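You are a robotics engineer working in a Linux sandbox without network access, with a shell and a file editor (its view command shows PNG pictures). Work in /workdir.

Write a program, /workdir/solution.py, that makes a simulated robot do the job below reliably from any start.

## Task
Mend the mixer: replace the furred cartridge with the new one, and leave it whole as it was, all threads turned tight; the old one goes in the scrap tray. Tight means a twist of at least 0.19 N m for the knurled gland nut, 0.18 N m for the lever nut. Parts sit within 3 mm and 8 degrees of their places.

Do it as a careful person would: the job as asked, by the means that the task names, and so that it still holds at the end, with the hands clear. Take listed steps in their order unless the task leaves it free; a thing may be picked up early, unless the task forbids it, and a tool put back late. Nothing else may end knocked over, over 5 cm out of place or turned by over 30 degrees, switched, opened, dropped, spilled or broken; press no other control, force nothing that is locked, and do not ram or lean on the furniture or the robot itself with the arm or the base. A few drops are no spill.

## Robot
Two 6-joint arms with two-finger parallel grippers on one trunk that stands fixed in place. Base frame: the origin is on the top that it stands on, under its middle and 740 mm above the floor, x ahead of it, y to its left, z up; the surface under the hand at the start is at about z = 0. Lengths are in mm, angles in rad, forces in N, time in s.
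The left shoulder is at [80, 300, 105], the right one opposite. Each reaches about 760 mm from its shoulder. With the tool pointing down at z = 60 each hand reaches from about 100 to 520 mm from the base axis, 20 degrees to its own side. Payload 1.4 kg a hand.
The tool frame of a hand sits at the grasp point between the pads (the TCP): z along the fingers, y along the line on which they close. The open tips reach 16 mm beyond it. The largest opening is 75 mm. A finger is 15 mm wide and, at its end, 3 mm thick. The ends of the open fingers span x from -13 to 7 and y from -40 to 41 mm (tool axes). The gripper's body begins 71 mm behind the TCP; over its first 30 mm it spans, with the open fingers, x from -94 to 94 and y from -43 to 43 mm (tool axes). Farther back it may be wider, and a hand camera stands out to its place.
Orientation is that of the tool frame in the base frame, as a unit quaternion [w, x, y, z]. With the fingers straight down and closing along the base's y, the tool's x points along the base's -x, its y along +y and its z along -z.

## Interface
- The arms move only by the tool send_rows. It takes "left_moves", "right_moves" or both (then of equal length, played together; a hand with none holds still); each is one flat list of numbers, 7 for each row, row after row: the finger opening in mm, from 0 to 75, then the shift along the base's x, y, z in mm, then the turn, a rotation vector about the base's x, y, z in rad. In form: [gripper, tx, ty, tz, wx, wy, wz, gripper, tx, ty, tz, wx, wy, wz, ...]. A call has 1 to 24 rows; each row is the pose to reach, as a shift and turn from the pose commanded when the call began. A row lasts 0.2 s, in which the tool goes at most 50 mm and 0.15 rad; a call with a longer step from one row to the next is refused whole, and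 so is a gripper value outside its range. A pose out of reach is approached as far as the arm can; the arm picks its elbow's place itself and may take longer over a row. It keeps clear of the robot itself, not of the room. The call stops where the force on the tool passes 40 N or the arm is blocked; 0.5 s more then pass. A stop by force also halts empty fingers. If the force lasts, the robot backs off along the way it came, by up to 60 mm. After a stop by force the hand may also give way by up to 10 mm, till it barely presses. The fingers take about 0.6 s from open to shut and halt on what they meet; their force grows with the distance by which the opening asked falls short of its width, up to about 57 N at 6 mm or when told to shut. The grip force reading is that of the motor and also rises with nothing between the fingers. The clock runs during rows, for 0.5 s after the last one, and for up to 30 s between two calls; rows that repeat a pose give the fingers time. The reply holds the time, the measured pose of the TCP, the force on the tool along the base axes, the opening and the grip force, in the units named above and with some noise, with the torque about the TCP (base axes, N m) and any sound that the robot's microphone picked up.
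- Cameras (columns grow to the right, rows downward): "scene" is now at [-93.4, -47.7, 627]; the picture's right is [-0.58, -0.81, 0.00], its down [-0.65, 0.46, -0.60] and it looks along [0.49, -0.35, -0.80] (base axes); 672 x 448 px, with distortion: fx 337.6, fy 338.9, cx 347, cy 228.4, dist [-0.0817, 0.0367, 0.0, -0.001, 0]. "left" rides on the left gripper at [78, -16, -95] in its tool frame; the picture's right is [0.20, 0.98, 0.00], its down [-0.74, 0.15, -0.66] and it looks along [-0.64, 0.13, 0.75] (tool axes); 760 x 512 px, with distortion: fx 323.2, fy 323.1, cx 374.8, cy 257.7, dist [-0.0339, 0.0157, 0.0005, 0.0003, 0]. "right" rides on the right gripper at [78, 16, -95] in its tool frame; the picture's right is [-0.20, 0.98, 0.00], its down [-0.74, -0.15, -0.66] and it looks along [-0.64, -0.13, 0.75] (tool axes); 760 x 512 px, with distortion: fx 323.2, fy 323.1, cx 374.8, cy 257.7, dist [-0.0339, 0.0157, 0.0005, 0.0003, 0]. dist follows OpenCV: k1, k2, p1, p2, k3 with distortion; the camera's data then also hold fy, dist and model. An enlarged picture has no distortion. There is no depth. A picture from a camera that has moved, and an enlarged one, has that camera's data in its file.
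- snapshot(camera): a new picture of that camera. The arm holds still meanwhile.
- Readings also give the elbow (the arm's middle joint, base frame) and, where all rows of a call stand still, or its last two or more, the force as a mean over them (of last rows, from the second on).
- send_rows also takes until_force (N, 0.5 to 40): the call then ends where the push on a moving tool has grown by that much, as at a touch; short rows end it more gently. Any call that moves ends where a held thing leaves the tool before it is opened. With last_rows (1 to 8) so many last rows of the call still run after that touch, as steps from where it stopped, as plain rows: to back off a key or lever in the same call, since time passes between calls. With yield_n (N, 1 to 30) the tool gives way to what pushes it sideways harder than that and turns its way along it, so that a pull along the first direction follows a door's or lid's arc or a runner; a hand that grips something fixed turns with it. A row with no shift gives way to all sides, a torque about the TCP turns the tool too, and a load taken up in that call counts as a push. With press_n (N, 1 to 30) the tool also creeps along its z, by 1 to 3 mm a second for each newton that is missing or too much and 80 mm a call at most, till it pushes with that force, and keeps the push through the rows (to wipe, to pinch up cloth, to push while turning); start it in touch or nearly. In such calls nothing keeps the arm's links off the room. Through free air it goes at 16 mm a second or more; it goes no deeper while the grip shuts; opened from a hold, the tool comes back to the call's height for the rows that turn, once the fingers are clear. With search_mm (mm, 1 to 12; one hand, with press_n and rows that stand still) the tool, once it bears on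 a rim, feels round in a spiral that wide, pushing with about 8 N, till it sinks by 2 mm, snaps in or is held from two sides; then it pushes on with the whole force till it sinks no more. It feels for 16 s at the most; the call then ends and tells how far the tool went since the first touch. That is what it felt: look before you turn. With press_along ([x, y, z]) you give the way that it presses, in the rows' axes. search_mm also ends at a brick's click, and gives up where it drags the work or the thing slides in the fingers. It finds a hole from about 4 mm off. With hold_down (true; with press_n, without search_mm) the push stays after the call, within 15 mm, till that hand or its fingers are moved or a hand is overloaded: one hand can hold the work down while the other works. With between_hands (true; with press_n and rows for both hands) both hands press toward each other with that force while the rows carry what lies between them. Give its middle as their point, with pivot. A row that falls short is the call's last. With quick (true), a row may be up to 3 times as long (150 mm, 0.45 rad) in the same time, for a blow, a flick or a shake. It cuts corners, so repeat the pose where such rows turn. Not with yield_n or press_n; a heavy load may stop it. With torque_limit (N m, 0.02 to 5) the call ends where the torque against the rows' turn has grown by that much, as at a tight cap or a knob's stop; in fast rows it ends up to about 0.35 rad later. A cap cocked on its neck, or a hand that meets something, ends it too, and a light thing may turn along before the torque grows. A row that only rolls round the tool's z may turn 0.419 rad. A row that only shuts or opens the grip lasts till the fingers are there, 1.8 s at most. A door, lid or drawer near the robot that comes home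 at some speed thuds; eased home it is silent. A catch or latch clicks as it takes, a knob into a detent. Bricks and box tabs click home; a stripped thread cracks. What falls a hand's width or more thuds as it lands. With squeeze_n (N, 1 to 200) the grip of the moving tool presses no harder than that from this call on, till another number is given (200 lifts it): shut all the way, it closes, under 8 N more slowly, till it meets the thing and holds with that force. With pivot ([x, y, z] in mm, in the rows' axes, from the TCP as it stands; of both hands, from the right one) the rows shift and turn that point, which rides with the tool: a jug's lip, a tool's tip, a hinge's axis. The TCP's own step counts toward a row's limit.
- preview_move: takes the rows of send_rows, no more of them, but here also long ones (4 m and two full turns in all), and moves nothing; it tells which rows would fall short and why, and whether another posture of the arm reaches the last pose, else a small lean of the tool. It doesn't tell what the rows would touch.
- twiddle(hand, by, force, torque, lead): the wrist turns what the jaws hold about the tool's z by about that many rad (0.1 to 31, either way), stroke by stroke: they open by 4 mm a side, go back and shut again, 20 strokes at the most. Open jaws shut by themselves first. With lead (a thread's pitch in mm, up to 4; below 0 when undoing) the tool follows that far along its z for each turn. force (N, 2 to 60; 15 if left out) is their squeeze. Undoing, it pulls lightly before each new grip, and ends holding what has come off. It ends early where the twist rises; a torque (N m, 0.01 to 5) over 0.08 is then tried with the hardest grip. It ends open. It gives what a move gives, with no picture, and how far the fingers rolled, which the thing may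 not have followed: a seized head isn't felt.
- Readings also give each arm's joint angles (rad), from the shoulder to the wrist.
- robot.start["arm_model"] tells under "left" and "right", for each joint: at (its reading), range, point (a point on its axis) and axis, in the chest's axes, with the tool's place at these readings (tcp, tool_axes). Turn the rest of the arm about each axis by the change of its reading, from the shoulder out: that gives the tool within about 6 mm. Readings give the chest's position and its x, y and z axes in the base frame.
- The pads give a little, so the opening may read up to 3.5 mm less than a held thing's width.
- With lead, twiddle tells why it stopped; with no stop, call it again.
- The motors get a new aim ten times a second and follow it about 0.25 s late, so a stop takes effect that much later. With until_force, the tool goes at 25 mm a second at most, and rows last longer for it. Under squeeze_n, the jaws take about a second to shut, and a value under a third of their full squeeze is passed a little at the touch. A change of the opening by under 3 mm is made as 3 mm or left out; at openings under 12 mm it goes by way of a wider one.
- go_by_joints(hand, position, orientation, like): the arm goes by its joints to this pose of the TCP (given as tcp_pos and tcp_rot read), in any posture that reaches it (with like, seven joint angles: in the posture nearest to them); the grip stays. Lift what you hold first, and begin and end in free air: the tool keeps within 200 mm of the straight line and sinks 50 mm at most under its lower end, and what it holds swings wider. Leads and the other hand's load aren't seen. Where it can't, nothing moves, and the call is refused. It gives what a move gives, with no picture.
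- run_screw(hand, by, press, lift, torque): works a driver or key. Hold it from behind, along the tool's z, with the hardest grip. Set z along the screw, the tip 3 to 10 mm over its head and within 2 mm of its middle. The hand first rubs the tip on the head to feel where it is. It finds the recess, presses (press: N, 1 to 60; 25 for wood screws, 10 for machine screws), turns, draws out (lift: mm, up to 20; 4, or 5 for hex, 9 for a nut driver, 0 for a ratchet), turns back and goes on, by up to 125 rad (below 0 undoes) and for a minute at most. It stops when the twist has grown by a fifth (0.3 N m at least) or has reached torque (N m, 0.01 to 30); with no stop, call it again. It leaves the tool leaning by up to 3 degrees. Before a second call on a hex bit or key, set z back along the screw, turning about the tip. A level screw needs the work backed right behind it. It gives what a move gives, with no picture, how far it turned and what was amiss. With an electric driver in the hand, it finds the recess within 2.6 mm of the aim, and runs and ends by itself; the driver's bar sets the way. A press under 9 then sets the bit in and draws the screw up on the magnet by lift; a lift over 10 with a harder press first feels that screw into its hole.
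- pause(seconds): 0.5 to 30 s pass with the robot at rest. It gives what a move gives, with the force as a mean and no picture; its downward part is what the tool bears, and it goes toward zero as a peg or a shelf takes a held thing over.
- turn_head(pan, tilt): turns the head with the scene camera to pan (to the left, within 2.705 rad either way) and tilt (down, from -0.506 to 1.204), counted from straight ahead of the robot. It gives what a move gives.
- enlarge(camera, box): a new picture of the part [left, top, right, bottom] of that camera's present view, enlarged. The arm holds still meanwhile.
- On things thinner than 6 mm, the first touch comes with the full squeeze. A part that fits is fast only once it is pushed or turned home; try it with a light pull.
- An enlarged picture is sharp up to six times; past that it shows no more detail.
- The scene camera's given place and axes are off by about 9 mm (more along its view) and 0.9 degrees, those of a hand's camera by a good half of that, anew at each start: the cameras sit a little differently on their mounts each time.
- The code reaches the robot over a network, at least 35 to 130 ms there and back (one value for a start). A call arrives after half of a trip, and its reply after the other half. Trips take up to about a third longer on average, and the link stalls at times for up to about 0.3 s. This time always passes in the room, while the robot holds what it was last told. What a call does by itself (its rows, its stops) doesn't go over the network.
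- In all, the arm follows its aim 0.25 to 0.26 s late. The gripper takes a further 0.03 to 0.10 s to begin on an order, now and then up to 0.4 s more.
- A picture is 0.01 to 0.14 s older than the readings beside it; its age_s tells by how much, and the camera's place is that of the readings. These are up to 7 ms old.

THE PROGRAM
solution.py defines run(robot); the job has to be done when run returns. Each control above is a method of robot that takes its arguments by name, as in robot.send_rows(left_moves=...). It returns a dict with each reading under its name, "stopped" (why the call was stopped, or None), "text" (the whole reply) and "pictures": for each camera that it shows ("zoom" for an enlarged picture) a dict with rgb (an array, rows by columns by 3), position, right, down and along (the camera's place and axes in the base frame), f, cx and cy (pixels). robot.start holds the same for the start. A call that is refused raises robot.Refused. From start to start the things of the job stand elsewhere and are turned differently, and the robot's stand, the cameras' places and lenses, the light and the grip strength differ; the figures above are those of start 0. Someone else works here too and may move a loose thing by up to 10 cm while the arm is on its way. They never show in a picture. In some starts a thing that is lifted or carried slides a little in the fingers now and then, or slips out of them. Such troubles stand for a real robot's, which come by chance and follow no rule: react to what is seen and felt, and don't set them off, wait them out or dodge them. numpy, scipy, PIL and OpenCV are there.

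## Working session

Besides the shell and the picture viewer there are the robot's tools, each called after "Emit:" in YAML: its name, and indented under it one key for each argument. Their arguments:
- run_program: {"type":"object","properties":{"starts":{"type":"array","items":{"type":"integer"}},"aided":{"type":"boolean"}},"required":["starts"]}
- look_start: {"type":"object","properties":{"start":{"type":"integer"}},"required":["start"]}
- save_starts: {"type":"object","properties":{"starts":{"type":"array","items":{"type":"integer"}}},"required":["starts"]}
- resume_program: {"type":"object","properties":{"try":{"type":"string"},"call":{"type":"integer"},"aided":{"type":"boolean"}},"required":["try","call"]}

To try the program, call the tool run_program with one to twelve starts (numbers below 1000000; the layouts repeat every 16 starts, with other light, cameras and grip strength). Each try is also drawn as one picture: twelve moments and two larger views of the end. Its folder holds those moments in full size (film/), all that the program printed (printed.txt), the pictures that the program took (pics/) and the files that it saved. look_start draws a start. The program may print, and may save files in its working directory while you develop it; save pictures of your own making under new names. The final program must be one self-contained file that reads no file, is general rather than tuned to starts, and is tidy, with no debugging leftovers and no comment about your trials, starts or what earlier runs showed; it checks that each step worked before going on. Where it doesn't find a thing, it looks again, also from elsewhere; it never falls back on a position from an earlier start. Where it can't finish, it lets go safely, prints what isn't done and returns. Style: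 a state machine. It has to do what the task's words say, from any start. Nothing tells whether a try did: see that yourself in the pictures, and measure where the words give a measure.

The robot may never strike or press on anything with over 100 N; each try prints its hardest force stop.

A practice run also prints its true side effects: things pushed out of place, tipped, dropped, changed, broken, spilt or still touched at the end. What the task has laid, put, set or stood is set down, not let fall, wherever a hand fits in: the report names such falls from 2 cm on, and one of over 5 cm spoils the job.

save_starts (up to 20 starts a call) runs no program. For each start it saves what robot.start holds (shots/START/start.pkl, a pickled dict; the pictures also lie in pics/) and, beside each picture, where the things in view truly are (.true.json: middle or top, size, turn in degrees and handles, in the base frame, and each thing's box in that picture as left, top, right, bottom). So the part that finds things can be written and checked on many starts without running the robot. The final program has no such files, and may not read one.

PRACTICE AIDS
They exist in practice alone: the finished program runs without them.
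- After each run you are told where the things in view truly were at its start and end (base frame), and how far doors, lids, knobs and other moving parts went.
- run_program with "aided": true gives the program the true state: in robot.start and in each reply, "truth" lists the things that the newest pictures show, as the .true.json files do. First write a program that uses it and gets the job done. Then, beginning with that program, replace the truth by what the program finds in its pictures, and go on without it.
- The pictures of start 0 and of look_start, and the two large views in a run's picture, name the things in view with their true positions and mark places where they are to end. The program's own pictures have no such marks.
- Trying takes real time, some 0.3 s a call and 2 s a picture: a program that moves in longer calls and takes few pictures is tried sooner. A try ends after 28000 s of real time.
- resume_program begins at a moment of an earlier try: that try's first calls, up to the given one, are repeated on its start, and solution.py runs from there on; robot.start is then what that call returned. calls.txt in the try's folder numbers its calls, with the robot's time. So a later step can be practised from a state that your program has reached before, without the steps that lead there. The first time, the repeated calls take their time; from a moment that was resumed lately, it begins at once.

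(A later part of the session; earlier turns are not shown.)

```bash
cd /workdir && cat src/d_arm.py src/e_room.py
```

```text
# ---------------------------------------------------------------- the arms

class Trouble(Exception):
    """A step did not work."""


class Link:
    """The robot, with its refusals turned into Trouble."""

    def __init__(self, robot):
        self.robot, self.start = robot, robot.start

    def call(self, name, **arguments):
        try:
            return getattr(self.robot, name)(**arguments)
        except self.robot.Refused as refusal:
            raise Trouble(f'{name} was refused: {refusal}')


class Eye:
    """One camera: takes pictures, whole or enlarged, and balances their colours."""

    def __init__(self, link, name):
        self.link, self.name = link, name
        self.first = View(link.start['pictures'][name])
        self.gain = self.first.balance(np.ones(3, np.float32))

    def take(self, pose=None, points=None, margin=12.0, most=4.0):
        """A picture from the camera at this pose, enlarged up to `most` times around the points if given."""
        picture, whole = None, self.first.size
        if points is not None:
            pixels = np.clip(self.first.pixels(points, pose), 0, whole)
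            size = whole * max(((np.ptp(pixels, axis=0) + 2 * margin) / whole).max(), 1 / most)
            if size[0] < 0.8 * whole[0]:
                corner = np.clip((pixels.min(0) + pixels.max(0) - size) / 2, 0, whole - size)
                box = np.r_[corner, corner + size].round().tolist()
                picture = self.link.call('enlarge', camera=self.name, box=box)['pictures']['zoom']
        view = View(picture or self.link.call('snapshot', camera=self.name)['pictures'][self.name])
        self.gain = view.balance(self.gain)
        return view


class Arm:
    """One arm. It learns from its camera where the hand truly is, and leads its joints through their friction.

    `error` holds the six joints' offsets, the shift of the arm's foot, the camera's shift and turn on its
    mount, and the six joints' present play; `spread` is its covariance. `aim` is what the motors were last told.
    """

    PLAY = vec(3.0, 1.5, 1.5, 2.5, 2.5, 2.5) * 1e-3
    FRICTION = vec(7, 6.7, 15.3, 6.5, 9.4, 8) * 1e-3
    PULSE_NOISE = vec(1.2, 1.8, 1.8, 1.2, 1.2, 2.0) * 1e-3
    STIFFNESS = vec(80, 80, 80, 5, 5, 5)
    LAG_ROWS = vec(0, 0, 0, 1.1, 1.1, 1.0)

    def __init__(self, link, hand):
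        self.link, self.hand = link, hand
        self.eye = Eye(link, hand)
        self.read(link.start)
        self.told_mount = forward(hand, self.q).inverse() @ self.eye.first.pose
        self.error = np.zeros(21)
        self.spread = np.diag(np.r_[[0.03] * 6, 12, 12, 1.5, [7] * 3, [0.011] * 3, self.PLAY] ** 2)
        self.breakaway = np.array([vec(4, 5, 5, 8, 7, 4), vec(4, 3, 4, 8, 7, 4)]) * 1e-3
        self.aim, self.seen_at, self.sense = self.q, self.q, np.zeros(6)
        self.opening, self.burden, self.adrift = 75.0, 0.0, False

    # Where the hand is.

    def read(self, reply):
        got = {name: np.array(reply[f'{self.hand}_{name}'], float)
               for name in ('joint angles', 'tcp_pos', 'tcp_rot', 'force', 'wrist_torque', 'gripper_width')}
        self.q = got['joint angles'][[0, 1, 3, 4, 5, 6]]
        self.refine(Pose(got['tcp_pos'], from_quaternion(got['tcp_rot'])), 0.5, 0.01)
        self.force, self.torque, self.width = got['force'], got['wrist_torque'], float(got['gripper_width'])

    def refine(self, tool, share, most):
        solved = inverse(self.hand, tool)
        if solved is not None and np.abs(solved - self.q).max() < most:
            self.q = self.q + share * (solved - self.q)

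    def pose(self, q=None, error=None):
        """Where the tool truly is."""
        e = self.error if error is None else error
        return forward(self.hand, (self.q if q is None else q) + e[:6] + e[15:]).moved(e[6:9])

    def pinch(self):
        return self.pose()(PINCH)

    def mount(self, error=None):
        return nominal_mount(self.hand).moved((self.error if error is None else error)[9:15])

    def camera(self, error=None):
        return self.pose(None, error) @ self.mount(error)

    def balls(self, q=None, opening=None):
        found = balls(self.hand, (self.q if q is None else q) + self.error[:6], self.width if opening is None else opening)
        return found + np.r_[self.error[6:9], 0]

    def solve(self, pose):
        q = inverse(self.hand, pose.moved(-self.error[6:9]))
        return None if q is None else q - self.error[:6] - self.error[15:]

    def reach(self, pose):
        q = self.solve(pose)
        if joint_room(q) < 0.01:
            raise Trouble('a pose is out of reach')
        return q

    def azimuth(self, point):
        way = point - arm_base(self.hand)
        return np.arctan2(way[1], way[0])

    # What its camera teaches.

    def look(self, points=None, **how):
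        """A picture with the camera's true pose, and with the fingers blanked out."""
        view = self.eye.take(self.camera(), points, **how)
        self.refine(view.pose @ self.told_mount.inverse(), 1.0, 0.1)
        view.pose = self.camera()
        for corners in finger_corners(self.width):
            view.cover(self.pose()(corners), 0.8)
        return view

    def learn(self, measure, target, weight, floor, most=80.0):
        """Kalman update from a measured pose, if that is credible; measure(error) predicts it, and weight is its information."""
        noise = np.linalg.inv(weight + np.diag([1e-4] * 3 + [1.0] * 3)) + np.diag(np.repeat(floor, 3) ** 2)
        error = self.error
        for _ in range(3):
            miss, slope = jacobian(lambda e: measure(e).minus(target), error)
            surprise, trust = miss - slope @ (error - self.error), np.linalg.inv(slope @ self.spread @ slope.T + noise)
            gain = self.spread @ slope.T @ trust
            error = self.error - gain @ surprise
        print('chi %.1f' % (surprise @ trust @ surprise), end=' ')
        if surprise @ trust @ surprise > most:
            return False
        keep = np.eye(21) - gain @ slope
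        self.error, self.spread = error, keep @ self.spread @ keep.T + gain @ noise @ gain.T
        return True

    def see_fingers(self):
        """Finds how the camera sits on its mount from the outline of the open fingers."""
        view, mount = self.eye.take(), self.mount()
        fit = Fit(view, lambda x, p: view.pixels(p, mount.moved(x)), finger_outline(self.width), np.diag([15] * 3 + [0.025] * 3) ** 2,
                  (16, 12, 8, 4, 2, 1, 0.6), 2.6)
        return fit.share.mean() > 0.75 and self.learn(self.mount, mount.moved(fit.x), 4 * fit.weight, (0.15, 0.001))

    def loosen_play(self):
        """A joint that has moved may have taken up its play anew."""
        fresh = np.clip(np.abs(self.q - self.seen_at) / 0.01, 0.3, 1)
        keep = np.r_[np.ones(15), np.sqrt(1 - fresh ** 2)]
        self.error = self.error * keep
        self.spread = self.spread * np.outer(keep, keep) + np.diag(np.r_[np.zeros(15), fresh * self.PLAY] ** 2)
        self.seen_at = self.q

    def see_board(self, view, board, seems=None):
        """Corrects the hand's place, and the view's, from the board in it. It may be known where the board seems to be."""
        self.loosen_play()
        camera = self.camera()
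        slope = jacobian(lambda e: self.camera(e).minus(camera), self.error)[1]
        spread = slope @ self.spread @ slope.T + np.diag([0.3] * 3 + [0.001] * 3) ** 2
        scale, x = view.pixels_per_mm(board.p), None

        def project(x, points):
            return view.pixels(board(points), camera.moved(x))

        if seems:
            x = (board @ seems.inverse() @ camera).minus(camera)
            x = Fit(view, project, BOARD_SHAPES[:1] + BOARD_SHAPES[5:], 4 * spread, (20, 14, 10, 7, 5, 4), scale, x).x
        fit = Fit(view, project, BOARD_SHAPES, 4 * spread, (4, 2.5, 1.5, 1), scale, x)
        print('board', fit.count.sum(), '%.2f' % fit.share[0], end=' ')
        if fit.count.sum() < 40 or fit.share[0] < 0.55:
            return not seems and self.see_board(view, board, board)
        alone = np.linalg.solve(fit.weight + 1e-3 * np.linalg.inv(spread), np.linalg.solve(fit.spread, fit.x))
        learnt = self.learn(self.camera, camera.moved(alone), fit.weight, (0.05, 0.0003))
        view.pose = self.camera()
        return learnt

    def see_point(self, view, seems, point):
        """Corrects the hand's place, and the view's, from a known point that seems to lie elsewhere."""
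        relative, ray = view.pose.inverse() @ Pose(seems), unit(seems - view.pose.p)
        weight = np.kron(np.diag([1, 0]), np.eye(3) - 0.97 * np.outer(ray, ray)) / 0.3 ** 2
        self.learn(lambda e: self.camera(e) @ relative, Pose(point), weight, (0.2, 0.0003), 12.0)
        view.pose = self.camera()

    # How it moves.

    def slope(self, q):
        """How the pinch shifts and turns with each joint."""
        here = self.pose(q) @ Pose(PINCH)
        return jacobian(lambda x: (self.pose(x) @ Pose(PINCH)).minus(here), q, 1e-6)[1]

    def flex(self, q, push=0.0, twist=0.0):
        """How far the aim must lie beyond q to bear the burden, to push upward (N) and to twist about the vertical (N m)."""
        if not (push or twist or self.burden):
            return np.zeros(6)
        slope = self.slope(q)
        return (slope[2] * (push + self.burden) / 1000 + slope[5] * twist) / self.STIFFNESS

    def friction(self, q):
        """How far each joint trails its aim; the shoulder's friction grows with its load."""
        return self.FRICTION + vec(0, abs(0.0153 * np.sin(q[1]) + 0.0084), 0, 0, 0, 0)

    def send(self, aims, quick=False, **options):
        """Sends joint aims as rows, with more between them where a step would be too long."""
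        rows, last = [], self.aim
        for aim in np.clip(aims, JOINT_MIN + 0.006, JOINT_MAX - 0.006):
            gap = forward(self.hand, aim).minus(forward(self.hand, last))
            count = int(max(np.linalg.norm(gap[:3]) / 46, np.linalg.norm(gap[3:]) / 0.14) / (3 if quick else 1)) + 1
            rows += [last + (aim - last) * (i + 1) / count for i in range(count)]
            last = aim
        for i in range(0, len(rows), 24):
            start, some = forward(self.hand, self.aim), rows[i:i + 24]
            moves = np.concatenate([np.r_[self.opening, forward(self.hand, q).minus(start)] for q in some]).tolist()
            reply = self.link.call('send_rows', **{f'{self.hand}_moves': moves}, **options, **({'quick': True} if quick else {}))
            self.read(reply)
            self.aim = some[-1]
            if reply['stopped'] or 'out of reach' in reply['text']:
                self.aim, self.sense, self.adrift = self.q, np.zeros(6), True
                raise Trouble(reply['stopped'] or 'the arm fell short of a pose')

    def resume_aim(self):
        """Makes the commanded pose known again, in free air, after a stop has left it adrift."""
        q, pose = self.q, forward(self.hand, self.q)
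        self.aim, self.sense = q, np.zeros(6)
        self.read(self.link.call('go_by_joints', hand=self.hand, position=pose.p.tolist(), orientation=to_quaternion(pose.R),
                                 like=np.insert(q, 2, 0).tolist()))
        self.adrift = False

    def follow(self, path, stride=30.0, swing=0.1, push=0.0, twist=0.0):
        """Leads the joints along a path in eased stretches, each aimed ahead by its friction and its lag.

        A row goes at most `stride` mm and `swing` rad."""
        path = np.array([self.q, *path])
        poses = [forward(self.hand, q) for q in path]
        gaps = np.array([b.minus(a) for a, b in zip(poses, poses[1:])])
        costs = np.max([np.linalg.norm(gaps[:, :3], axis=1) / stride, np.linalg.norm(gaps[:, 3:], axis=1) / swing,
                        np.abs(np.diff(path, axis=0)).max(1) / swing], axis=0)
        marks = np.r_[0, np.cumsum(costs + 1e-9)]
        stretches = int(marks[-1] / 19) + 1
        count = int(marks[-1] / stretches + 2.5)
        ease = np.minimum(np.minimum(np.arange(count) + 1, count - np.arange(count)), 3)
        for stretch in range(stretches):
            along = (stretch + np.r_[0, np.cumsum(ease) / ease.sum(), 1]) * marks[-1] / stretches
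            qs, aims = np.stack([np.interp(along, marks, column) for column in path.T], 1), []
            for before, q, after in zip(qs, qs[1:], [*qs[2:], qs[-1]]):
                self.sense = np.where(np.abs(q - before) > 2e-4, np.sign(q - before), self.sense)
                aims.append(q + self.flex(q, push, twist) + self.sense * self.friction(q) + self.LAG_ROWS * (after - before) / 2)
            self.send(aims, quick=swing > 0.12)

    def check_arrival(self, goal):
        miss = self.pose().minus(goal)
        if np.linalg.norm(miss[:3]) > 14 or np.linalg.norm(miss[3:]) > 0.12:
            raise Trouble('something holds the hand back')

    def slide(self, goal, stride=12.0, start=None, **how):
        """Moves the tool along a straight line."""
        start = start or self.pose()
        way = goal.minus(start)
        count = int(max(np.linalg.norm(way[:3]) / 10, np.linalg.norm(way[3:]) / 0.1)) + 1
        self.follow([self.reach(start.moved(way * (i + 1) / count)) for i in range(count)], stride, **how)

    def rise(self, height, stride=12.0, **how):
        self.slide(self.pose().raised(height), stride, **how)

    def settle(self, goal, within=0.5, rounds=6):
        """Nudges the tool to within so many mm of a pose. Each pulse is a little off, so few joints are pulsed."""
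        slope, scale = self.slope(self.reach(goal)), vec(1, 1, 0.4, 40, 40, 25)
        slope, joints = slope * scale[:, None], np.arange(6)
        scatter = (np.linalg.norm(slope, axis=0) * self.PULSE_NOISE) ** 2
        for _ in range(rounds):
            miss = (goal @ Pose(PINCH)).minus(self.pose() @ Pose(PINCH)) * scale
            if np.linalg.norm(miss) < within:
                return
            tries = []
            for used in itertools.product((0, 1), repeat=6):
                step = np.linalg.pinv(slope * used) @ miss * used
                tries.append((np.sum((miss - slope @ step) ** 2) + scatter @ used, step))
            step = min(tries, key=lambda pair: pair[0])[1]
            if not step.any():
                return
            target, sense, side = self.q + step, np.sign(step), (step > 0).astype(int)
            rest = target + self.flex(target)
            self.send([rest + sense * (self.friction(target) + self.breakaway[side, joints])] * 2 + [rest])
            self.sense = np.zeros(6)
            self.breakaway[side, joints] += np.clip(0.4 * (target - self.q) * sense, -0.003, 0.003)
            self.breakaway = np.clip(self.breakaway, -0.003, 0.016)

    def bear(self, push=0.0, twist=0.0, rows=2):
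        """Stays where it is and pushes upward and twists so hard; with neither it comes to rest without strain."""
        self.sense = np.zeros(6)
        self.send([self.q + self.flex(self.q, push, twist)] * rows)

    def grip(self, opening, squeeze=None):
        self.opening = float(min(opening, 75))
        self.send([self.aim], **({'squeeze_n': squeeze} if squeeze else {}))
        return self.width


# ---------------------------------------------------------------- keeping clear

class Balls:
    def __init__(self, rows):
        self.rows, self.corners = rows, rows[:, :3]

    def distance(self, p):
        return (np.linalg.norm(p[..., None, :] - self.corners, axis=-1) - self.rows[:, 3]).min(-1)


def fixture(name, solid, at=(0, 0, 0)):
    thing = Thing(name, [solid])
    thing.pose = Pose(at)
    return thing


class Room:
    """What stands on the table, and ways for an arm between it."""

    MARGIN = 18.0

    def __init__(self):
        self.table = fixture('table', Box((-2000, 2000), (-2000, 2000), (-100, -8)))
        self.post = fixture('post', Drum(50, 0, 700))
        self.things = [self.table, self.post] + [fixture('foot', Drum(60, 0, 130), arm_base(hand)) for hand in SIDE]

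    def standing(self, but=()):
        return [thing for thing in self.things if thing.pose and thing not in but]

    def gaps(self, arm, qs, opening, load=None, but=()):
        """The room between each thing and each ball of the arm and its load, at each of these joint angles."""
        rows = np.array([arm.balls(q, opening) for q in qs])
        if load:
            part, grip = load
            skin = np.vstack([solid.skin for solid in part.solids])
            rows = np.concatenate([rows, [np.c_[(arm.pose(q) @ grip)(skin), np.full(len(skin), 2)] for q in qs]], axis=1)
        rows = np.delete(rows, SHOULDER_BALLS, axis=1)
        return np.array([thing.distance(rows[..., :3]) - rows[..., 3] for thing in self.standing(but)])

    def clearance(self, arm, tools, opening, but=(), room=0.05, load=None):
        """The least gap at these poses of the tool; far below 0 if one is out of reach."""
        qs = [arm.solve(tool) for tool in tools]
        if min(joint_room(q) for q in qs) < room:
            return -1000.0
        return self.gaps(arm, qs, opening, load, [self.table, *but]).min()

    @staticmethod
    def lifts(arm, q):
        """Poses above this one, leaning back as far as the arm needs to get there."""
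        tool = arm.pose(q)
        across = turn_z(arm.azimuth(tool.p))[:, 1]
        for rise in (30, 70, 120, 180):
            leaning = (arm.solve(tool.swung(-lean * across, tool(PINCH)).raised(rise)) for lean in np.arange(0, 0.7, 0.1))
            yield from [lifted for lifted in leaning if joint_room(lifted) > 0.03][:1]

    def route(self, arm, goal, opening, load=None):
        """Joint angles that lead to these in straight stretches and keep the arm's distance from things."""
        ends = self.gaps(arm, [arm.q, goal], opening, load).min(1, keepdims=True)
        nodes = [*self.lifts(arm, arm.q), *self.lifts(arm, goal)]
        for share in np.linspace(-0.25, 1.25, 7):
            yaw = -SIDE[arm.hand] * (arm.q + share * (goal - arm.q))[0]
            for out, height, pitch in ((235, 190, -0.25), (330, 200, -0.3), (250, 260, -0.5)):
                nodes.append(arm.solve(hand_at(arm_base(arm.hand) + turn_z(yaw) @ vec(out, 0, height), yaw, pitch)))
        nodes, chance = [q for q in nodes if joint_room(q) > 0.03], np.random.default_rng(0)
        for slack, more in (1.5, 0), (3.0, 60), (6.0, 60), (12.0, 60):
            least = np.minimum(ends, self.MARGIN) - slack
            nodes += [nodes[i] + chance.normal(0, (0.2, 0.12, 0.12, 0.12, 0.12, 0.4)) for i in chance.integers(len(nodes), size=more)]
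            free = [q for q in nodes if joint_room(q) > 0.03 and (self.gaps(arm, [q], opening, load) >= least).all()]
            way = shortest_way([arm.q, goal, *free], lambda q: np.r_[forward(arm.hand, q).p, 80 * q],
                               lambda qs: (self.gaps(arm, qs, opening, load) >= least).all())
            if way:
                return way
        raise Trouble('there is no free way for the arm')


def shortest_way(nodes, place, is_free):
    """The nodes after the first on the shortest free way to the second; None if there is no way."""
    places = np.array([place(node) for node in nodes])
    lengths = np.linalg.norm(places[:, None] - places, axis=2)
    reached, queue = set(), [(0.0, 0.0, [0])]
    while queue:
        _, cost, way = heapq.heappop(queue)
        *before, last = way
        if last in reached:
            continue
        if before and not is_free(np.linspace(nodes[before[-1]], nodes[last], int(lengths[before[-1], last] / 14) + 3)):
            continue
        if last == 1:
            return [nodes[i] for i in way[1:]]
        reached.add(last)
        for i in set(range(len(nodes))) - reached:
            total = cost + lengths[last, i] + 20
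            heapq.heappush(queue, (total + lengths[i, 1], total, way + [i]))
    return None
```

```bash
cd /workdir && sed -n 1,370p src/g_job.py
```

```text
# ---------------------------------------------------------------- the job

TOP = 123.0          # height of the cartridge's stud when it is seated
PITCHES = (-0.2, -0.3, -0.1, -0.4, -0.5, -0.6, -0.75, -0.9)
ROLLS = np.arange(-1.8, 1.81, 0.2)
TIGHT = 0.29         # N m, beyond the wrist's own friction
MOST_TROUBLES = 14


class Job:
    """The state machine. Each state is a method that returns the next one."""

    def __init__(self, robot):
        self.link = Link(robot)
        self.arms = [Arm(self.link, hand) for hand in SIDE]
        self.scene = Eye(self.link, 'scene')
        self.mixer, self.tray, self.leaflet, self.bottle = mixer_body(), scrap_tray(), leaflet(), bottle()
        *parts, self.new = mixer_parts()
        self.old = parts[-1]
        self.stack = parts[::-1]
        self.wanted = [self.new] + self.stack[1:]
        self.room = Room()
        self.room.things += [self.mixer, self.tray, self.leaflet, self.bottle, self.new, *parts]
        self.chores = [self.find_mixer, self.make_way, self.calibrate, self.survey]
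        self.arm = self.free_mat = self.held = self.grip = self.lost = None
        self.scrapped = self.askew = self.fumbled = False
        self.troubles = 0

    def run(self):
        state = self.decide
        while state:
            try:
                state = state()
            except Trouble as trouble:
                print(f'{state.__name__}: {trouble}')
                self.troubles += 1
                state = self.recover if self.troubles < MOST_TROUBLES else self.give_up

    def decide(self):
        """Chooses the next state from where the parts are."""
        if self.chores:
            return self.chores[0]
        if self.held is self.old and not self.fumbled:
            return self.scrap
        if self.held:
            return self.fit if self.scrapped and not self.fumbled else self.park
        if self.lost:
            return self.hunt
        if self.undoing() or (self.stack and self.stack[-1].pitch and not self.stack[-1].tight):
            return self.take_hold
        return self.finish if self.scrapped and self.stack == self.wanted else self.fetch

    def undoing(self):
        return self.askew or self.old in self.stack

    def chore_done(self):
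        self.chores.pop(0)
        return self.decide

    # States that prepare.

    def find_mixer(self):
        for pan, tilt in (None, None), (0, 0.95), (-0.6, 0.95), (0.6, 0.95):
            if tilt:
                self.link.call('turn_head', pan=pan, tilt=tilt)
            view = self.look_at_scene()
            board = board_in_scene(view, self.mixer)
            if board:
                break
        else:
            raise Trouble('the mixer was not found')
        self.mixer.pose = board = sharpen_board(self.look_at_scene(board(BOARD_CORNERS)), board)
        for part in self.stack:
            part.pose = board.raised(part.seat)
        self.spot([view], self.leaflet, 0.3, 7.0, board.yaw + np.arange(-0.7, 0.7, 0.03))
        self.spot([view], self.tray, 0.4, 5.0)
        self.spot([view], self.new, 0.2, 4.0, [0])
        self.spot([view], self.bottle, 0.2, 6.0)
        self.arm = min(self.arms, key=self.awkwardness)
        return self.chore_done

    def make_way(self):
        """Folds the idle arm away."""
        idle = next(arm for arm in self.arms if arm is not self.arm)

        def merit(tool):
            return min(self.room.clearance(idle, [tool], 75), 60) + 0.3 * min(np.linalg.norm(tool.p - self.mixer.pose.p), 420)

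        yaws = SIDE[idle.hand] * np.arange(0, 1.7, 0.2)
        tool = max((hand_at(arm_base(idle.hand) + turn_z(yaw) @ vec(215, 0, 200), yaw, -0.25) for yaw in yaws), key=merit)
        idle.follow(self.room.route(idle, idle.reach(tool), 75))
        self.room.things.append(fixture('idle arm', Balls(idle.balls() + [0, 0, 0, 15])))
        return self.chore_done

    def calibrate(self):
        """Learns where the hand truly is from its fingers, the board and the lever nut, seen from several sides."""
        arm, board, nut, fingers, views = self.arm, self.mixer.pose, self.stack[-1], False, 0
        for roll, height in (0, 185), (-0.8, 172), (-1.5, 162), (0, 160), (0.8, 172), (1.5, 162):
            tool = self.vantage(board.p, height, 100, roll)
            if not tool:
                continue
            self.travel(tool, 75)
            fingers = fingers or arm.see_fingers()
            view, seems = arm.look(), board
            if not views:
                yaws = board.yaw + np.arange(-0.2, 0.2, 0.03)
                seems = self.mixer.scan([view], board.p, 90, yaws=yaws, count=1)[0][1]
            if self.see_board(view, seems):
                views += 1
                seen = standing(view, nut, nut.pose, (), 5.0)
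                if seen.sure:
                    arm.see_point(view, seen.pose(UP * nut.hold), nut.pose(UP * nut.hold))
        if not fingers or views < 2:
            raise Trouble('the hand camera could not be calibrated')
        shift = arm.error[6:9] * [1, 1, 0]
        arm.error[6:9] -= shift
        for thing in self.mixer, self.tray, self.leaflet, self.bottle, self.new, *self.stack:
            thing.pose = thing.pose and thing.pose.moved(-shift)
        return self.chore_done

    def survey(self):
        """Looks over the table for the tray, the new cartridge and free places."""
        arm, views = self.arm, []
        base, ahead = arm_base(arm.hand), arm.azimuth(self.mixer.pose.p)
        for aside in (-0.3, 0.6, 1.5):
            yaw = ahead + SIDE[arm.hand] * aside
            tool = hand_at(base + turn_z(yaw) @ vec(215, 0, 190), yaw, -0.22)
            if self.room.clearance(arm, [tool], 75) > 15:
                self.travel(tool, 75)
                views.append(arm.look())
        views.append(self.look_at_scene())
        for thing, least, step, yaws in (self.tray, 0.4, 4.0, None), (self.new, 0.2, 3.0, [0]), (self.bottle, 0.3, 5.0, None):
            self.spot(views[:-1], thing, least, step, yaws) or self.spot(views[-1:], thing, least, step, yaws)
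        if not (self.tray.pose and self.new.pose):
            raise Trouble('the scrap tray or the new cartridge was not found')
        ticks = np.arange(-480, 481, 6.0)
        cells = (base + block(ticks, ticks, (0,))).reshape(len(ticks), -1, 3)
        mat = np.any([view.shows(view.pixels(cells)) & is_mat(view.colours(view.pixels(cells))) for view in views], axis=0)
        if self.leaflet.pose:
            mat &= self.leaflet.pose.inverse()(cells)[..., 0] < 60
        mat = cv2.medianBlur(mat.astype(np.uint8), 3)
        self.free_mat = cells[::2, ::2].reshape(-1, 3), 6 * cv2.distanceTransform(mat, cv2.DIST_L2, 5)[::2, ::2].ravel()
        return self.chore_done

    # States that take the mixer apart.

    def take_hold(self):
        """Grips the top part of the mixer."""
        part = self.stack[-1]
        self.approach(part, *self.choose_grasp(part, self.tray_places() if part is self.old else ()))
        self.close_on(part)
        if not part.pitch:
            return self.pull_off
        return self.undo if self.undoing() else self.tighten

    def undo(self):
        """Unscrews a nut in strokes, of which the last ends where the hand can rise; a light pull tells if it is free."""
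        nut = self.stack[-1]
        middle, pitch = self.choose_grasp(nut)
        low, high = self.arc(nut, pitch, middle)
        nut.tight = False
        for _ in range(10):
            left = max(nut.wound + 1.2, 0) - (middle - self.facing(nut))
            strokes = np.ceil(left / (high - low))
            for _ in range(int(strokes)):
                self.screw(nut, high, -1.0)
                self.regrip(nut, high - left / strokes, pitch)
            self.screw(nut, middle, -1.0)
            if self.pull(nut, 6):
                return self.lift_clear
            self.regrip(nut, low, pitch)
        raise Trouble(f'the {nut.name} does not come off')

    def pull_off(self):
        part = self.stack[-1]
        if not self.pull(part, 34):
            raise Trouble(f'the {part.name} is stuck')
        return self.lift_clear

    def lift_clear(self):
        part = self.held
        self.askew = False
        clear = Pose(self.seat(part).p + UP * self.clear_height(part), upright(self.held_pose()).R)
        self.arm.slide(clear @ self.grip.inverse(), 8)
        if self.held_pose().p[2] < clear.p[2] - 6:
            raise Trouble(f'the {part.name} does not come clear')
        self.check_hold()
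        return self.decide

    def park(self):
        self.set_down(self.parking_place(self.held))
        self.fumbled = False
        return self.decide

    def scrap(self):
        self.find_tray()
        self.set_down(self.place_for(self.tray_places(), [self.tray]))
        self.scrapped = True
        return self.decide

    # States that put it together.

    def fetch(self):
        """Takes up the part that is due from the table."""
        part = self.wanted[len(self.stack)] if self.scrapped else self.old
        self.locate(part)
        self.approach(part, *self.choose_grasp(part, [self.seat(part)] if self.scrapped else self.tray_places()))
        self.close_on(part)
        self.take_up(part)
        self.arm.rise(25)
        self.check_hold()
        return self.decide

    def fit(self):
        arm, part = self.arm, self.held
        seat = self.place_for([self.seat(part)], [self.mixer, *self.stack])
        self.travel((seat @ self.grip.inverse()).raised(self.clear_height(part)))
        self.see_board()
        self.check_hold()
        arm.settle((seat @ self.grip.inverse()).raised(self.clear_height(part)), 1.5, 3)
        for gate in part.gates:
            self.pass_gate(seat, gate)
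        if part.pitch:
            arm.slide((seat @ self.grip.inverse()).raised(3 * part.pitch - 3), 4)
        else:
            self.press_home(seat)
        part.pose = Pose(np.r_[seat.p[:2], self.held_pose().p[2]], seat.R)
        self.held, arm.burden, part.wound = None, 0.0, 0.0
        self.stack.append(part)
        if part.pitch:
            return self.start_thread
        self.let_go(part)
        self.back_off(part)
        return self.check_seat

    def start_thread(self):
        """Turns the nut back on its thread's start, so that the first stroke forward is a long one."""
        nut = self.stack[-1]
        self.screw(nut, self.arc(nut, pitch_of(self.arm.pose()), self.facing(nut))[1], -1.0, 0.0)
        nut.wound = 0.0
        return self.tighten

    def tighten(self):
        """Screws a nut on in steps that shorten as the twist grows."""
        arm, nut = self.arm, self.stack[-1]
        middle, pitch = self.choose_grasp(nut)
        low, high = self.arc(nut, pitch_of(arm.pose()), self.facing(nut))
        drag, twist, before = [0.06], 0.0, 0.0
        while twist < TIGHT or before < 0.5 * TIGHT:
            if nut.wound > THREAD + 4 * np.pi:
                self.askew, nut.wound = True, 0.0
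                raise Trouble(f'the {nut.name} does not get tight')
            step = np.clip(0.8 * (TIGHT - twist), 0.05, 0.25)
            if self.facing(nut) - step < low:
                low, high = self.arc(nut, pitch, middle)
                self.regrip(nut, high, pitch)
            self.screw(nut, self.facing(nut) - step, -2.0)
            before, twist = twist, arm.torque[2] - np.median(drag)
            print('%.2f:%.2f:%.1f' % (nut.wound, arm.torque[2], arm.pinch()[2] - nut.hold - nut.seat), end=' ')
            if twist < 0.1:
                drag.append(arm.torque[2])
        nut.tight = True
        self.let_go(nut)
        self.swing(nut, middle, pitch)
        self.back_off(nut)
        return self.check_seat

    def check_seat(self):
        """Sees from above that the top part sits at its height, and where the spindle stands."""
        part = self.stack[-1]
        self.see_board()
        view = self.arm.look(self.mixer.pose(drum(34, part.seat, max(TOP, part.seat + part.height), 8)))
        seen = standing(view, part, part.pose, self.near(part), 3.0, 0.07)
        spindle = standing(view, self.new, self.new.pose, self.near(self.new), 2.5, 0.07)
        if spindle.sure and abs(spindle.pose.p[2] - self.new.seat) < 2.5:
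            self.new.pose = upright(spindle.pose)
        print('seat', part.name, seen.pose.minus(self.mixer.pose.raised(part.seat)) * [1, 1, 1, 57, 57, 57], '%.2f' % seen.edges,
              'spindle', spindle.pose.minus(self.mixer.pose.raised(34)) * [1, 1, 1, 57, 57, 57], '%.2f' % spindle.edges)
        if seen.sure:
            part.pose = upright(seen.pose)
        if part.pose.p[2] > part.seat + 2.5:
            self.askew, part.tight = True, False
            raise Trouble(f'the {part.name} is not home')
        return self.decide

    def finish(self):
        self.stand_clear()
        print('The mixer is mended.')

    # States for when a step has not worked.

    def recover(self):
        """Takes the strain off the hand and draws it back; a part that it still holds is put down and gripped anew."""
        arm, part = self.arm, self.held
        if not arm:
            return self.decide
        arm.bear()
        if part and arm.width < part.width - 6:
            part.pose, self.lost, self.held = self.held_pose(), part, None
        self.fumbled = bool(self.held)
        if not self.held:
            arm.burden = 0.0
            arm.grip(max(arm.opening, arm.width + 18))
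        self.withdraw()
        if arm.adrift:
            arm.resume_aim()
        return self.decide

    def hunt(self):
        raise Trouble(f'the {self.lost.name} is lost')

    def give_up(self):
        """Lets go safely and tells what is left to do."""
        try:
            if self.held:
                self.withdraw()
                self.park()
            if self.arm:
                self.arm.grip(75)
                self.withdraw()
        except Trouble as trouble:
            print(f'give_up: {trouble}')
        left = ['the furred cartridge is not in the tray'] * (not self.scrapped)
        left += [f'the {part.name} is not fitted' for part in self.wanted if part not in self.stack]
        left += [f'the {part.name} is not tight' for part in self.stack if not part.tight]
        print('Not done:', '; '.join(left) or 'the last check')

    # Looking.

    def look_at_scene(self, points=None):
        view = self.scene.take(None, points, margin=20)
        for arm in self.arms:
            cover_balls(view, arm.balls(), 8)
        return view

    def look_past_held(self):
        view = self.arm.look()
        if self.held:
            view.cover(self.held_pose()(self.held.corners), 3)
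        return view

    def spot(self, views, thing, least, step, yaws=None):
        """Notes where a thing is, by its colours, if the views show it."""
        score, pose = thing.scan(views, vec(300, -50), 680, step, yaws=yaws, count=1)[0]
        if score > least:
            thing.pose = pose
        return score > least

    def vantage(self, point, height, extent, roll=0.0):
        """A free pose from which the hand's camera sees the table so far round this point, or as much as it can."""
        yaw, best = self.arm.azimuth(point) + roll, max(extent - 65 + 0.23 * height, 0)
        for back in best + vec(0, -25, 35, -50, 80, -75, 140, 210):
            for pitch in (-0.2, -0.3, -0.45):
                tool = hand_at(point + turn_z(yaw) @ vec(-back, 0, height), yaw, pitch)
                near_foot = np.linalg.norm((tool.p - arm_base(self.arm.hand))[:2]) < 175
                if not near_foot and self.room.clearance(self.arm, [tool], self.span(), load=self.load()) > 15:
                    return tool
        return None

    def near(self, part):
        """The things that may hide some of a part."""
        return [thing for thing in [self.mixer, *self.wanted, self.old]
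                if thing is not part and thing.pose and np.linalg.norm((thing.pose.p - part.pose.p)[:2]) < 130]

    def locate(self, part):
        """Finds a part on the table, where it was last seen or else round about."""
        extent = np.abs(part.corners[:, :2]).max()
        for roll, height, more in (0, part.height + 45, 10), (0, 170, 100), (-0.8, 150, 100), (0.8, 150, 100):
```

```bash
cd /workdir && sed -n 371,720p src/g_job.py; cat src/z_main.py
```

```text
            tool = self.vantage(part.pose.p, height, extent + more, roll)
            if tool:
                self.travel(tool, 75)
                if self.find(part, 0.8 if part is self.new else 0.2) or self.search(part):
                    return
        raise Trouble(f'the {part.name} was not found')

    def find(self, part, swing=0.1, reach=9.0):
        view = self.arm.look(part.pose(part.corners), margin=40)
        seen = standing(view, part, part.pose, self.near(part), reach, swing)
        if seen.sure:
            part.pose = seen.pose
            if part.period == np.pi:
                print('ribs %.1f' % rib_evidence(view, part, part.pose))
            if part.period == np.pi and swing > 0.5 and rib_evidence(view, part, part.pose) < 0:
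                part.pose = part.pose @ Pose(R=turn_z(np.pi / 2))
        return seen.sure

    def search(self, part):
        view, last = self.arm.look(), part.pose
        for score, pose in part.scan([view], last.p, 150, 2.5, part.rest):
            part.pose = pose
            if score > 0.1 and self.find(part, 0.8 if part.period == np.pi else 0.25):
                return True
        part.pose = last
        return False

    def find_tray(self):
        for roll, height in (0, 130), (-0.7, 150), (0.7, 150):
            tool = self.vantage(self.tray.pose.p, height, 100, roll)
            if tool:
                self.travel(tool)
                score, pose = self.tray.scan([self.look_past_held()], self.tray.pose.p, 160, 3.0, count=1)[0]
                print('tray %.2f' % score, pose.p - self.tray.pose.p)
                if score > 0.35:
                    self.tray.pose = pose
                    return
        raise Trouble('the scrap tray was not found')

    def see_board(self, view=None, seems=None):
        """Corrects the hand's place from what shows of the mixer's board."""
        view = view or self.look_past_held()
        blind = view.blind.copy()
        for thing in [self.mixer, *self.stack]:
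            for solid in thing.solids[2 * (thing is self.mixer):]:
                view.cover(thing.pose(solid.corners), 2)
        seen = self.arm.see_board(view, self.mixer.pose, seems)
        view.blind = blind
        return seen

    def check_hold(self):
        """Sees how the held part lies in the fingers."""
        arm, part = self.arm, self.held
        if arm.width < part.width - 6:
            raise Trouble(f'the {part.name} slipped out')
        view = arm.look(self.held_pose()(part.corners), margin=24)
        tool, pose = arm.pose(), self.held_pose()
        axes = turn_z(heading(tool))
        shifts = square_of_shifts(7, 1, axes.T[[0, 2]])
        swept = part.sweep(view, [pose.swung(axes[:, 1] * lean, tool(PINCH)) for lean in np.arange(-0.42, 0.43, 0.06)], shifts)
        spread = doubt((1.5, 0.5, 1.5), (0.01, 0.03), 0.04 if part.period else 0.001, axes)
        kept, moved = (part.sight(view, start, spread, (1.5, 1, 0.6, 0.4), self.stack) for start in (pose, swept))
        seen = moved if moved.edges > kept.edges + 0.08 else kept
        if seen.edges > 0.4:
            self.grip = tool.inverse() @ seen.pose
        if part.period == np.pi:
            print('ribs %.1f' % rib_evidence(view, part, self.held_pose()))
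        return seen

    # Choosing.

    def awkwardness(self, arm):
        base = arm_base(arm.hand)
        cost = abs(np.linalg.norm(self.mixer.pose.p - base) - 330)
        cost += sum(0.5 * max(np.linalg.norm(thing.pose.p - base) - 480, 0) for thing in (self.tray, self.new) if thing.pose)
        return cost + (100 if self.leaflet.pose and self.leaflet.distance(base) < 200 else 0)

    def seat(self, part):
        """Where a part belongs; what goes on the spindle goes where the spindle is."""
        board = self.mixer.pose
        if part is self.new or part.pitch > 1 or self.new not in self.stack:
            return board.raised(part.seat)
        axis = self.new.pose([0, 0, part.seat - self.new.seat])
        return Pose([*axis[:2], part.seat], turn_z(board.yaw + part.period / (2 * np.pi) * wrap(self.new.pose.yaw - board.yaw, np.pi)))

    def tray_places(self):
        middle = self.tray.pose.p * [1, 1, 0] + 4 * UP
        return [Pose(middle + self.tray.pose.R @ shift) for shift in [np.zeros(3), *block((-20, 20), (-20, 20), (0,))]]

    def clear_height(self, part):
        """How far a part rises from its seat to be clear of what is left of the mixer."""
        return 10 + (56 if part.period == np.pi else TOP) - part.seat

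    def choose_hand(self, part, places, grip, but):
        """The merit of the best way to set a part, held so, at one of these places, and the part's pose then."""
        on_mixer = self.mixer in but
        rises = (0, max(self.clear_height(part), TOP + 16 - part.seat - part.hold)) if on_mixer else (0, 45, 90)
        facing, options = heading(grip.inverse()), []
        for index, place in enumerate(places):
            ahead = self.arm.azimuth(place.p)
            if on_mixer and part.period:
                yaws = place.yaw + np.arange(0, 2 * np.pi - 0.1, part.period)
            else:
                yaws = ahead + ROLLS - facing
            options += [(4 * abs(wrap(yaw + facing - ahead)) + 3 * (index > 0), Pose(place.p, turn_z(yaw))) for yaw in yaws]

        def clearance(pose):
            tool = pose @ grip.inverse()
            return self.room.clearance(self.arm, [tool.raised(rise) for rise in rises], part.opening, [part, *but], 0.03)

        return best_option(options, clearance)

    def place_for(self, places, but):
        pose = self.choose_hand(self.held, places, self.grip, but)[1]
        if not pose:
            raise Trouble(f'the {self.held.name}, as it is held, cannot be brought to its place')
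        return pose

    def choose_grasp(self, part, places=()):
        """The yaw and pitch for taking a part so that it can be lifted clear and, if possible, set at one of these places."""
        on_mixer = part in self.stack
        but = [self.mixer, *self.stack] if on_mixer else [part]
        rise = max(self.clear_height(part) * on_mixer, self.hover_height(part) - part.pose.p[2] - part.hold, 30)
        pinch = part.pose(UP * part.hold)
        ahead = self.arm.azimuth(pinch)
        rolls = wrap(part.pose.yaw - ahead + vec(0, np.pi)) if part.period > np.pi else ROLLS
        lean = self.turning_pitch(part) if part.pitch and on_mixer else PITCHES[0]
        options = [(4 * abs(roll) + 25 * abs(pitch - lean), (ahead + roll, pitch)) for roll in rolls for pitch in PITCHES]

        def clearance(grasp):
            tool = hand_at(pinch, *grasp)
            here = self.room.clearance(self.arm, [tool, tool.raised(rise)], part.opening, but)
            if here < 0 or not places:
                return here
            there = [self.tray] if part is self.old else [self.mixer, *self.stack]
            return min(here, self.choose_hand(part, places, tool.inverse() @ part.pose, there)[0] + 3)

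        grasp = best_option(options, clearance)[1]
        if not (grasp or places):
            raise Trouble(f'the hand cannot get at the {part.name}')
        return grasp or self.choose_grasp(part)

    def arc(self, nut, pitch, yaw):
        """The range of yaws round this one in which the hand can turn a nut."""
        pinch, ends = self.mixer.pose(UP * (nut.seat + nut.hold)), [yaw, yaw]
        for i, step in enumerate((-0.1, 0.1)):
            while abs(ends[i] - self.arm.azimuth(pinch)) < 2.5 and 15 < self.room.clearance(
                    self.arm, [hand_at(pinch + UP * dz, ends[i] + step, pitch) for dz in (-1, 5)], nut.opening, [self.mixer, *self.stack], 0.08):
                ends[i] += step
        return ends

    def turning_pitch(self, nut):
        """The pitch of the hand that gives long strokes at a nut."""
        ahead = self.arm.azimuth(self.mixer.pose.p)
        return max((-0.2, -0.3, -0.4), key=lambda pitch: np.ptp(self.arc(nut, pitch, ahead)) + 3 * pitch)

    def parking_place(self, part):
        """A free place on the mat, near the mixer and well apart from everything else."""
        cells, free = self.free_mat
        middle = part.corners.mean(0) * [1, 1, 0] * (part.period > np.pi)
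        radius = np.linalg.norm((part.corners - middle)[:, :2], axis=1).max()
        out = np.linalg.norm(cells - arm_base(self.arm.hand), axis=1)
        gap = np.min([thing.distance(cells + 8 * UP) - 25 * (thing in (self.new, self.bottle, self.room.post))
                      for thing in self.room.standing([self.room.table])], axis=0) - radius
        cost = np.linalg.norm(cells - self.mixer.pose.p, axis=1) + 4 * np.maximum(55 - gap, 0)
        cost += 2 * np.maximum(np.abs(out - 300) - 60, 0) + 4 * np.maximum(130 - cells[:, 0], 0)
        usable = np.flatnonzero((free > radius + 14) & (gap > 22) & (out > 190) & (out < 460))
        for index in usable[np.argsort(cost[usable])][:400:2]:
            yaw = self.arm.azimuth(cells[index]) - heading(self.grip.inverse())
            merit, pose = self.choose_hand(part, [Pose(cells[index] - turn_z(yaw) @ middle)], self.grip, [])
            if merit > 12:
                return pose
        raise Trouble(f'there is no place for the {part.name}')

    # Moving.

    def held_pose(self):
        return self.arm.pose() @ self.grip

    def load(self):
        return self.held and (self.held, self.grip)

    def span(self):
        return self.arm.width if self.held else 75

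    def travel(self, tool, opening=None):
        arm = self.arm
        arm.opening = arm.opening if opening is None else opening
        arm.follow(self.room.route(arm, arm.reach(tool), max(arm.opening, arm.width), self.load()))
        arm.check_arrival(tool)

    def withdraw(self):
        """Raises the hand, straight as far as it can, till it and what it holds are above the mixer."""
        arm = self.arm
        lowest = self.held_pose().p[2] if self.held else arm.pinch()[2]
        rise = (TOP + 22 if np.linalg.norm((arm.pinch() - self.mixer.pose.p)[:2]) < 60 else 70) - lowest
        for height in np.arange(rise, 0, -8):
            if joint_room(arm.solve(arm.pose().raised(height))) > 0.02:
                return arm.rise(height, 8)

    def stand_clear(self):
        arm = self.arm
        yaw = arm.azimuth(self.mixer.pose.p) + 0.5 * SIDE[arm.hand]
        self.travel(hand_at(arm_base(arm.hand) + turn_z(yaw) @ vec(235, 0, 200), yaw, -0.28), 75)

    def hover_height(self, part):
        return max(part.pose.p[2] + part.height, TOP * (part in self.stack)) + 16

    def approach(self, part, yaw, pitch):
        """Brings the open fingers round a part, looking at it from above and from close by."""
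        arm = self.arm
        self.travel(hand_at(np.r_[part.pose.p[:2], self.hover_height(part)], yaw, pitch), part.opening)
        for close in (False, True):
            if part in self.stack:
                self.see_board()
            elif not self.find(part, reach=6.0):
                raise Trouble(f'the {part.name} is not where it was')
            if part.period > np.pi:
                yaw += wrap(part.pose.yaw - yaw, np.pi)
            tool = hand_at(part.pose(UP * part.hold), yaw, pitch)
            if not close:
                arm.settle(tool.raised(arm.pose().p[2] - tool.p[2]), 2.0, 3)
                arm.slide(tool)
        arm.settle(tool, 0.7)

    def close_on(self, part):
        arm = self.arm
        if abs(arm.grip(0, part.squeeze) - part.width + 1) > 3.5:
            raise Trouble(f'the fingers missed the {part.name}')
        across = arm.pose().R[:, 1]
        self.grip = arm.pose().inverse() @ part.pose.moved(across * (across @ (arm.pinch() - part.pose(UP * part.hold))))

    def pull(self, part, most):
        """Pulls at the top part, harder by steps up to so many N, and takes it up if it comes."""
        arm, start = self.arm, self.arm.pose()
        push = done = 0.0
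        while push <= most:
            arm.slide(start.raised(done + 7), 8, push=push + part.weight)
            gained, done = arm.pose().p[2] - start.p[2] - done, arm.pose().p[2] - start.p[2]
            if done > 4.5 + push / 2 and (arm.force[2] > -8 or done > part.gates[-1] + 3):
                self.take_up(part)
                return True
            push += 3.0 * (gained < 2)
        arm.bear()
        return False

    def take_up(self, part):
        self.held, self.arm.burden, part.pose = part, part.weight, None
        self.stack = [other for other in self.stack if other is not part]

    def facing(self, part, tool=None):
        """The yaw of the hand, counted from the line between the arm's foot and a part."""
        ahead = self.arm.azimuth(part.pose.p)
        return ahead + wrap(heading(tool or self.arm.pose()) - ahead)

    def yaws_to(self, nut, yaw):
        return np.linspace(self.facing(nut), yaw, int(abs(yaw - self.facing(nut)) / 0.1) + 2)[1:]

    def swing(self, nut, yaw, pitch):
        """Swings the open hand round a nut to this yaw."""
        tools = [hand_at(nut.pose(UP * nut.hold), y, pitch) for y in self.yaws_to(nut, yaw)]
        self.arm.follow([self.arm.reach(tool) for tool in tools], swing=0.24)
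        return tools[-1]

    def regrip(self, nut, yaw, pitch):
        self.let_go(nut)
        tool = self.swing(nut, yaw, pitch)
        self.see_board()
        self.arm.settle(tool, 1.2, 4)
        self.close_on(nut)

    def screw(self, nut, yaw, push, lead=1.0):
        """Turns the gripped nut till the hand faces this yaw, following its thread."""
        arm, first = self.arm, self.facing(nut)
        angles = self.yaws_to(nut, yaw) - self.facing(nut, nut.pose @ self.grip.inverse())
        poses = [nut.pose.moved(vec(0, 0, max(lead * nut.pitch * angle / (2 * np.pi), nut.seat - nut.pose.p[2]), 0, 0, angle))
                 for angle in angles]
        arm.follow([arm.reach(pose @ self.grip.inverse()) for pose in poses], swing=0.12, push=push)
        nut.pose, nut.wound = poses[-1], nut.wound + first - self.facing(nut)

    def pass_gate(self, seat, gate):
        """Lowers the held part through a narrow place, trying round about if it lands on the rim."""
        arm, part = self.arm, self.held
        for attempt, shift in enumerate([np.zeros(3)] * 2 + list(circle(0.9, 0, 4)) + list(circle(1.8, 0, 5))):
            arm.slide((seat @ self.grip.inverse()).raised(gate + 4), 8)
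            if attempt or gate == part.gates[0]:
                self.see_board()
                self.check_hold()
            tool = (seat @ self.grip.inverse()).moved(shift)
            arm.settle(tool.raised(gate + 3), 0.4)
            arm.rise(tool.p[2] + gate - 5 - arm.pose().p[2], 3)
            print('gate', gate, attempt, '%.1f' % (arm.pose().p[2] - tool.p[2]), arm.pose().minus(tool) * [1, 1, 0, 57, 57, 57], arm.force)
            if arm.pose().p[2] < tool.p[2] + gate - 2:
                return
        raise Trouble(f'the {part.name} does not go on')

    def press_home(self, seat):
        """Presses the held part down, harder by steps, till it is at its seat; the lever needs a firm push."""
        arm, part = self.arm, self.held
        tool = seat @ self.grip.inverse()
        for push in np.arange(0, 33, 4):
            arm.slide(tool.raised(-2), 5, push=-push)
            print('press', push, '%.1f' % (arm.pose().p[2] - tool.p[2]), arm.pose().minus(tool) * [1, 1, 0, 57, 57, 57], arm.force)
            if arm.pose().p[2] < tool.p[2] + 1.0 and (push >= 20 or part.period < 4):
                break

    def set_down(self, place):
        """Lowers the held part till it stands, and lets go."""
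        arm, part = self.arm, self.held
        self.travel((place @ self.grip.inverse()).raised(32 if part is self.old else 20))
        self.check_hold()
        tool = place @ self.grip.inverse()
        arm.slide(tool.raised(6), 8)
        for depth in (3, 7, 11):
            arm.slide(tool.raised(-depth), 4)
            if arm.pose().p[2] > tool.p[2] - depth + 2.5:
                break
        part.pose, self.held = upright(self.held_pose()) @ part.rest, None
        self.let_go(part)
        self.back_off(part)

    def let_go(self, part):
        self.arm.burden = 0.0
        self.arm.bear(rows=1)
        self.arm.grip(part.opening)

    def back_off(self, part):
        self.arm.rise(self.hover_height(part) - 2 - self.arm.pinch()[2])


def best_option(options, clearance, enough=22.0):
    """The merit and the choice of the best pair of a cost and a choice; merit is clearance less cost."""
    best = (-1000.0, None)
    for cost, choice in sorted(options, key=lambda option: option[0]):
        if enough - cost <= best[0]:
            break
        gap = clearance(choice)
        if gap > 2 and min(gap, enough) - cost > best[0]:
            best = (min(gap, enough) - cost, choice)
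    return best


def run(robot):
    Job(robot).run()
```

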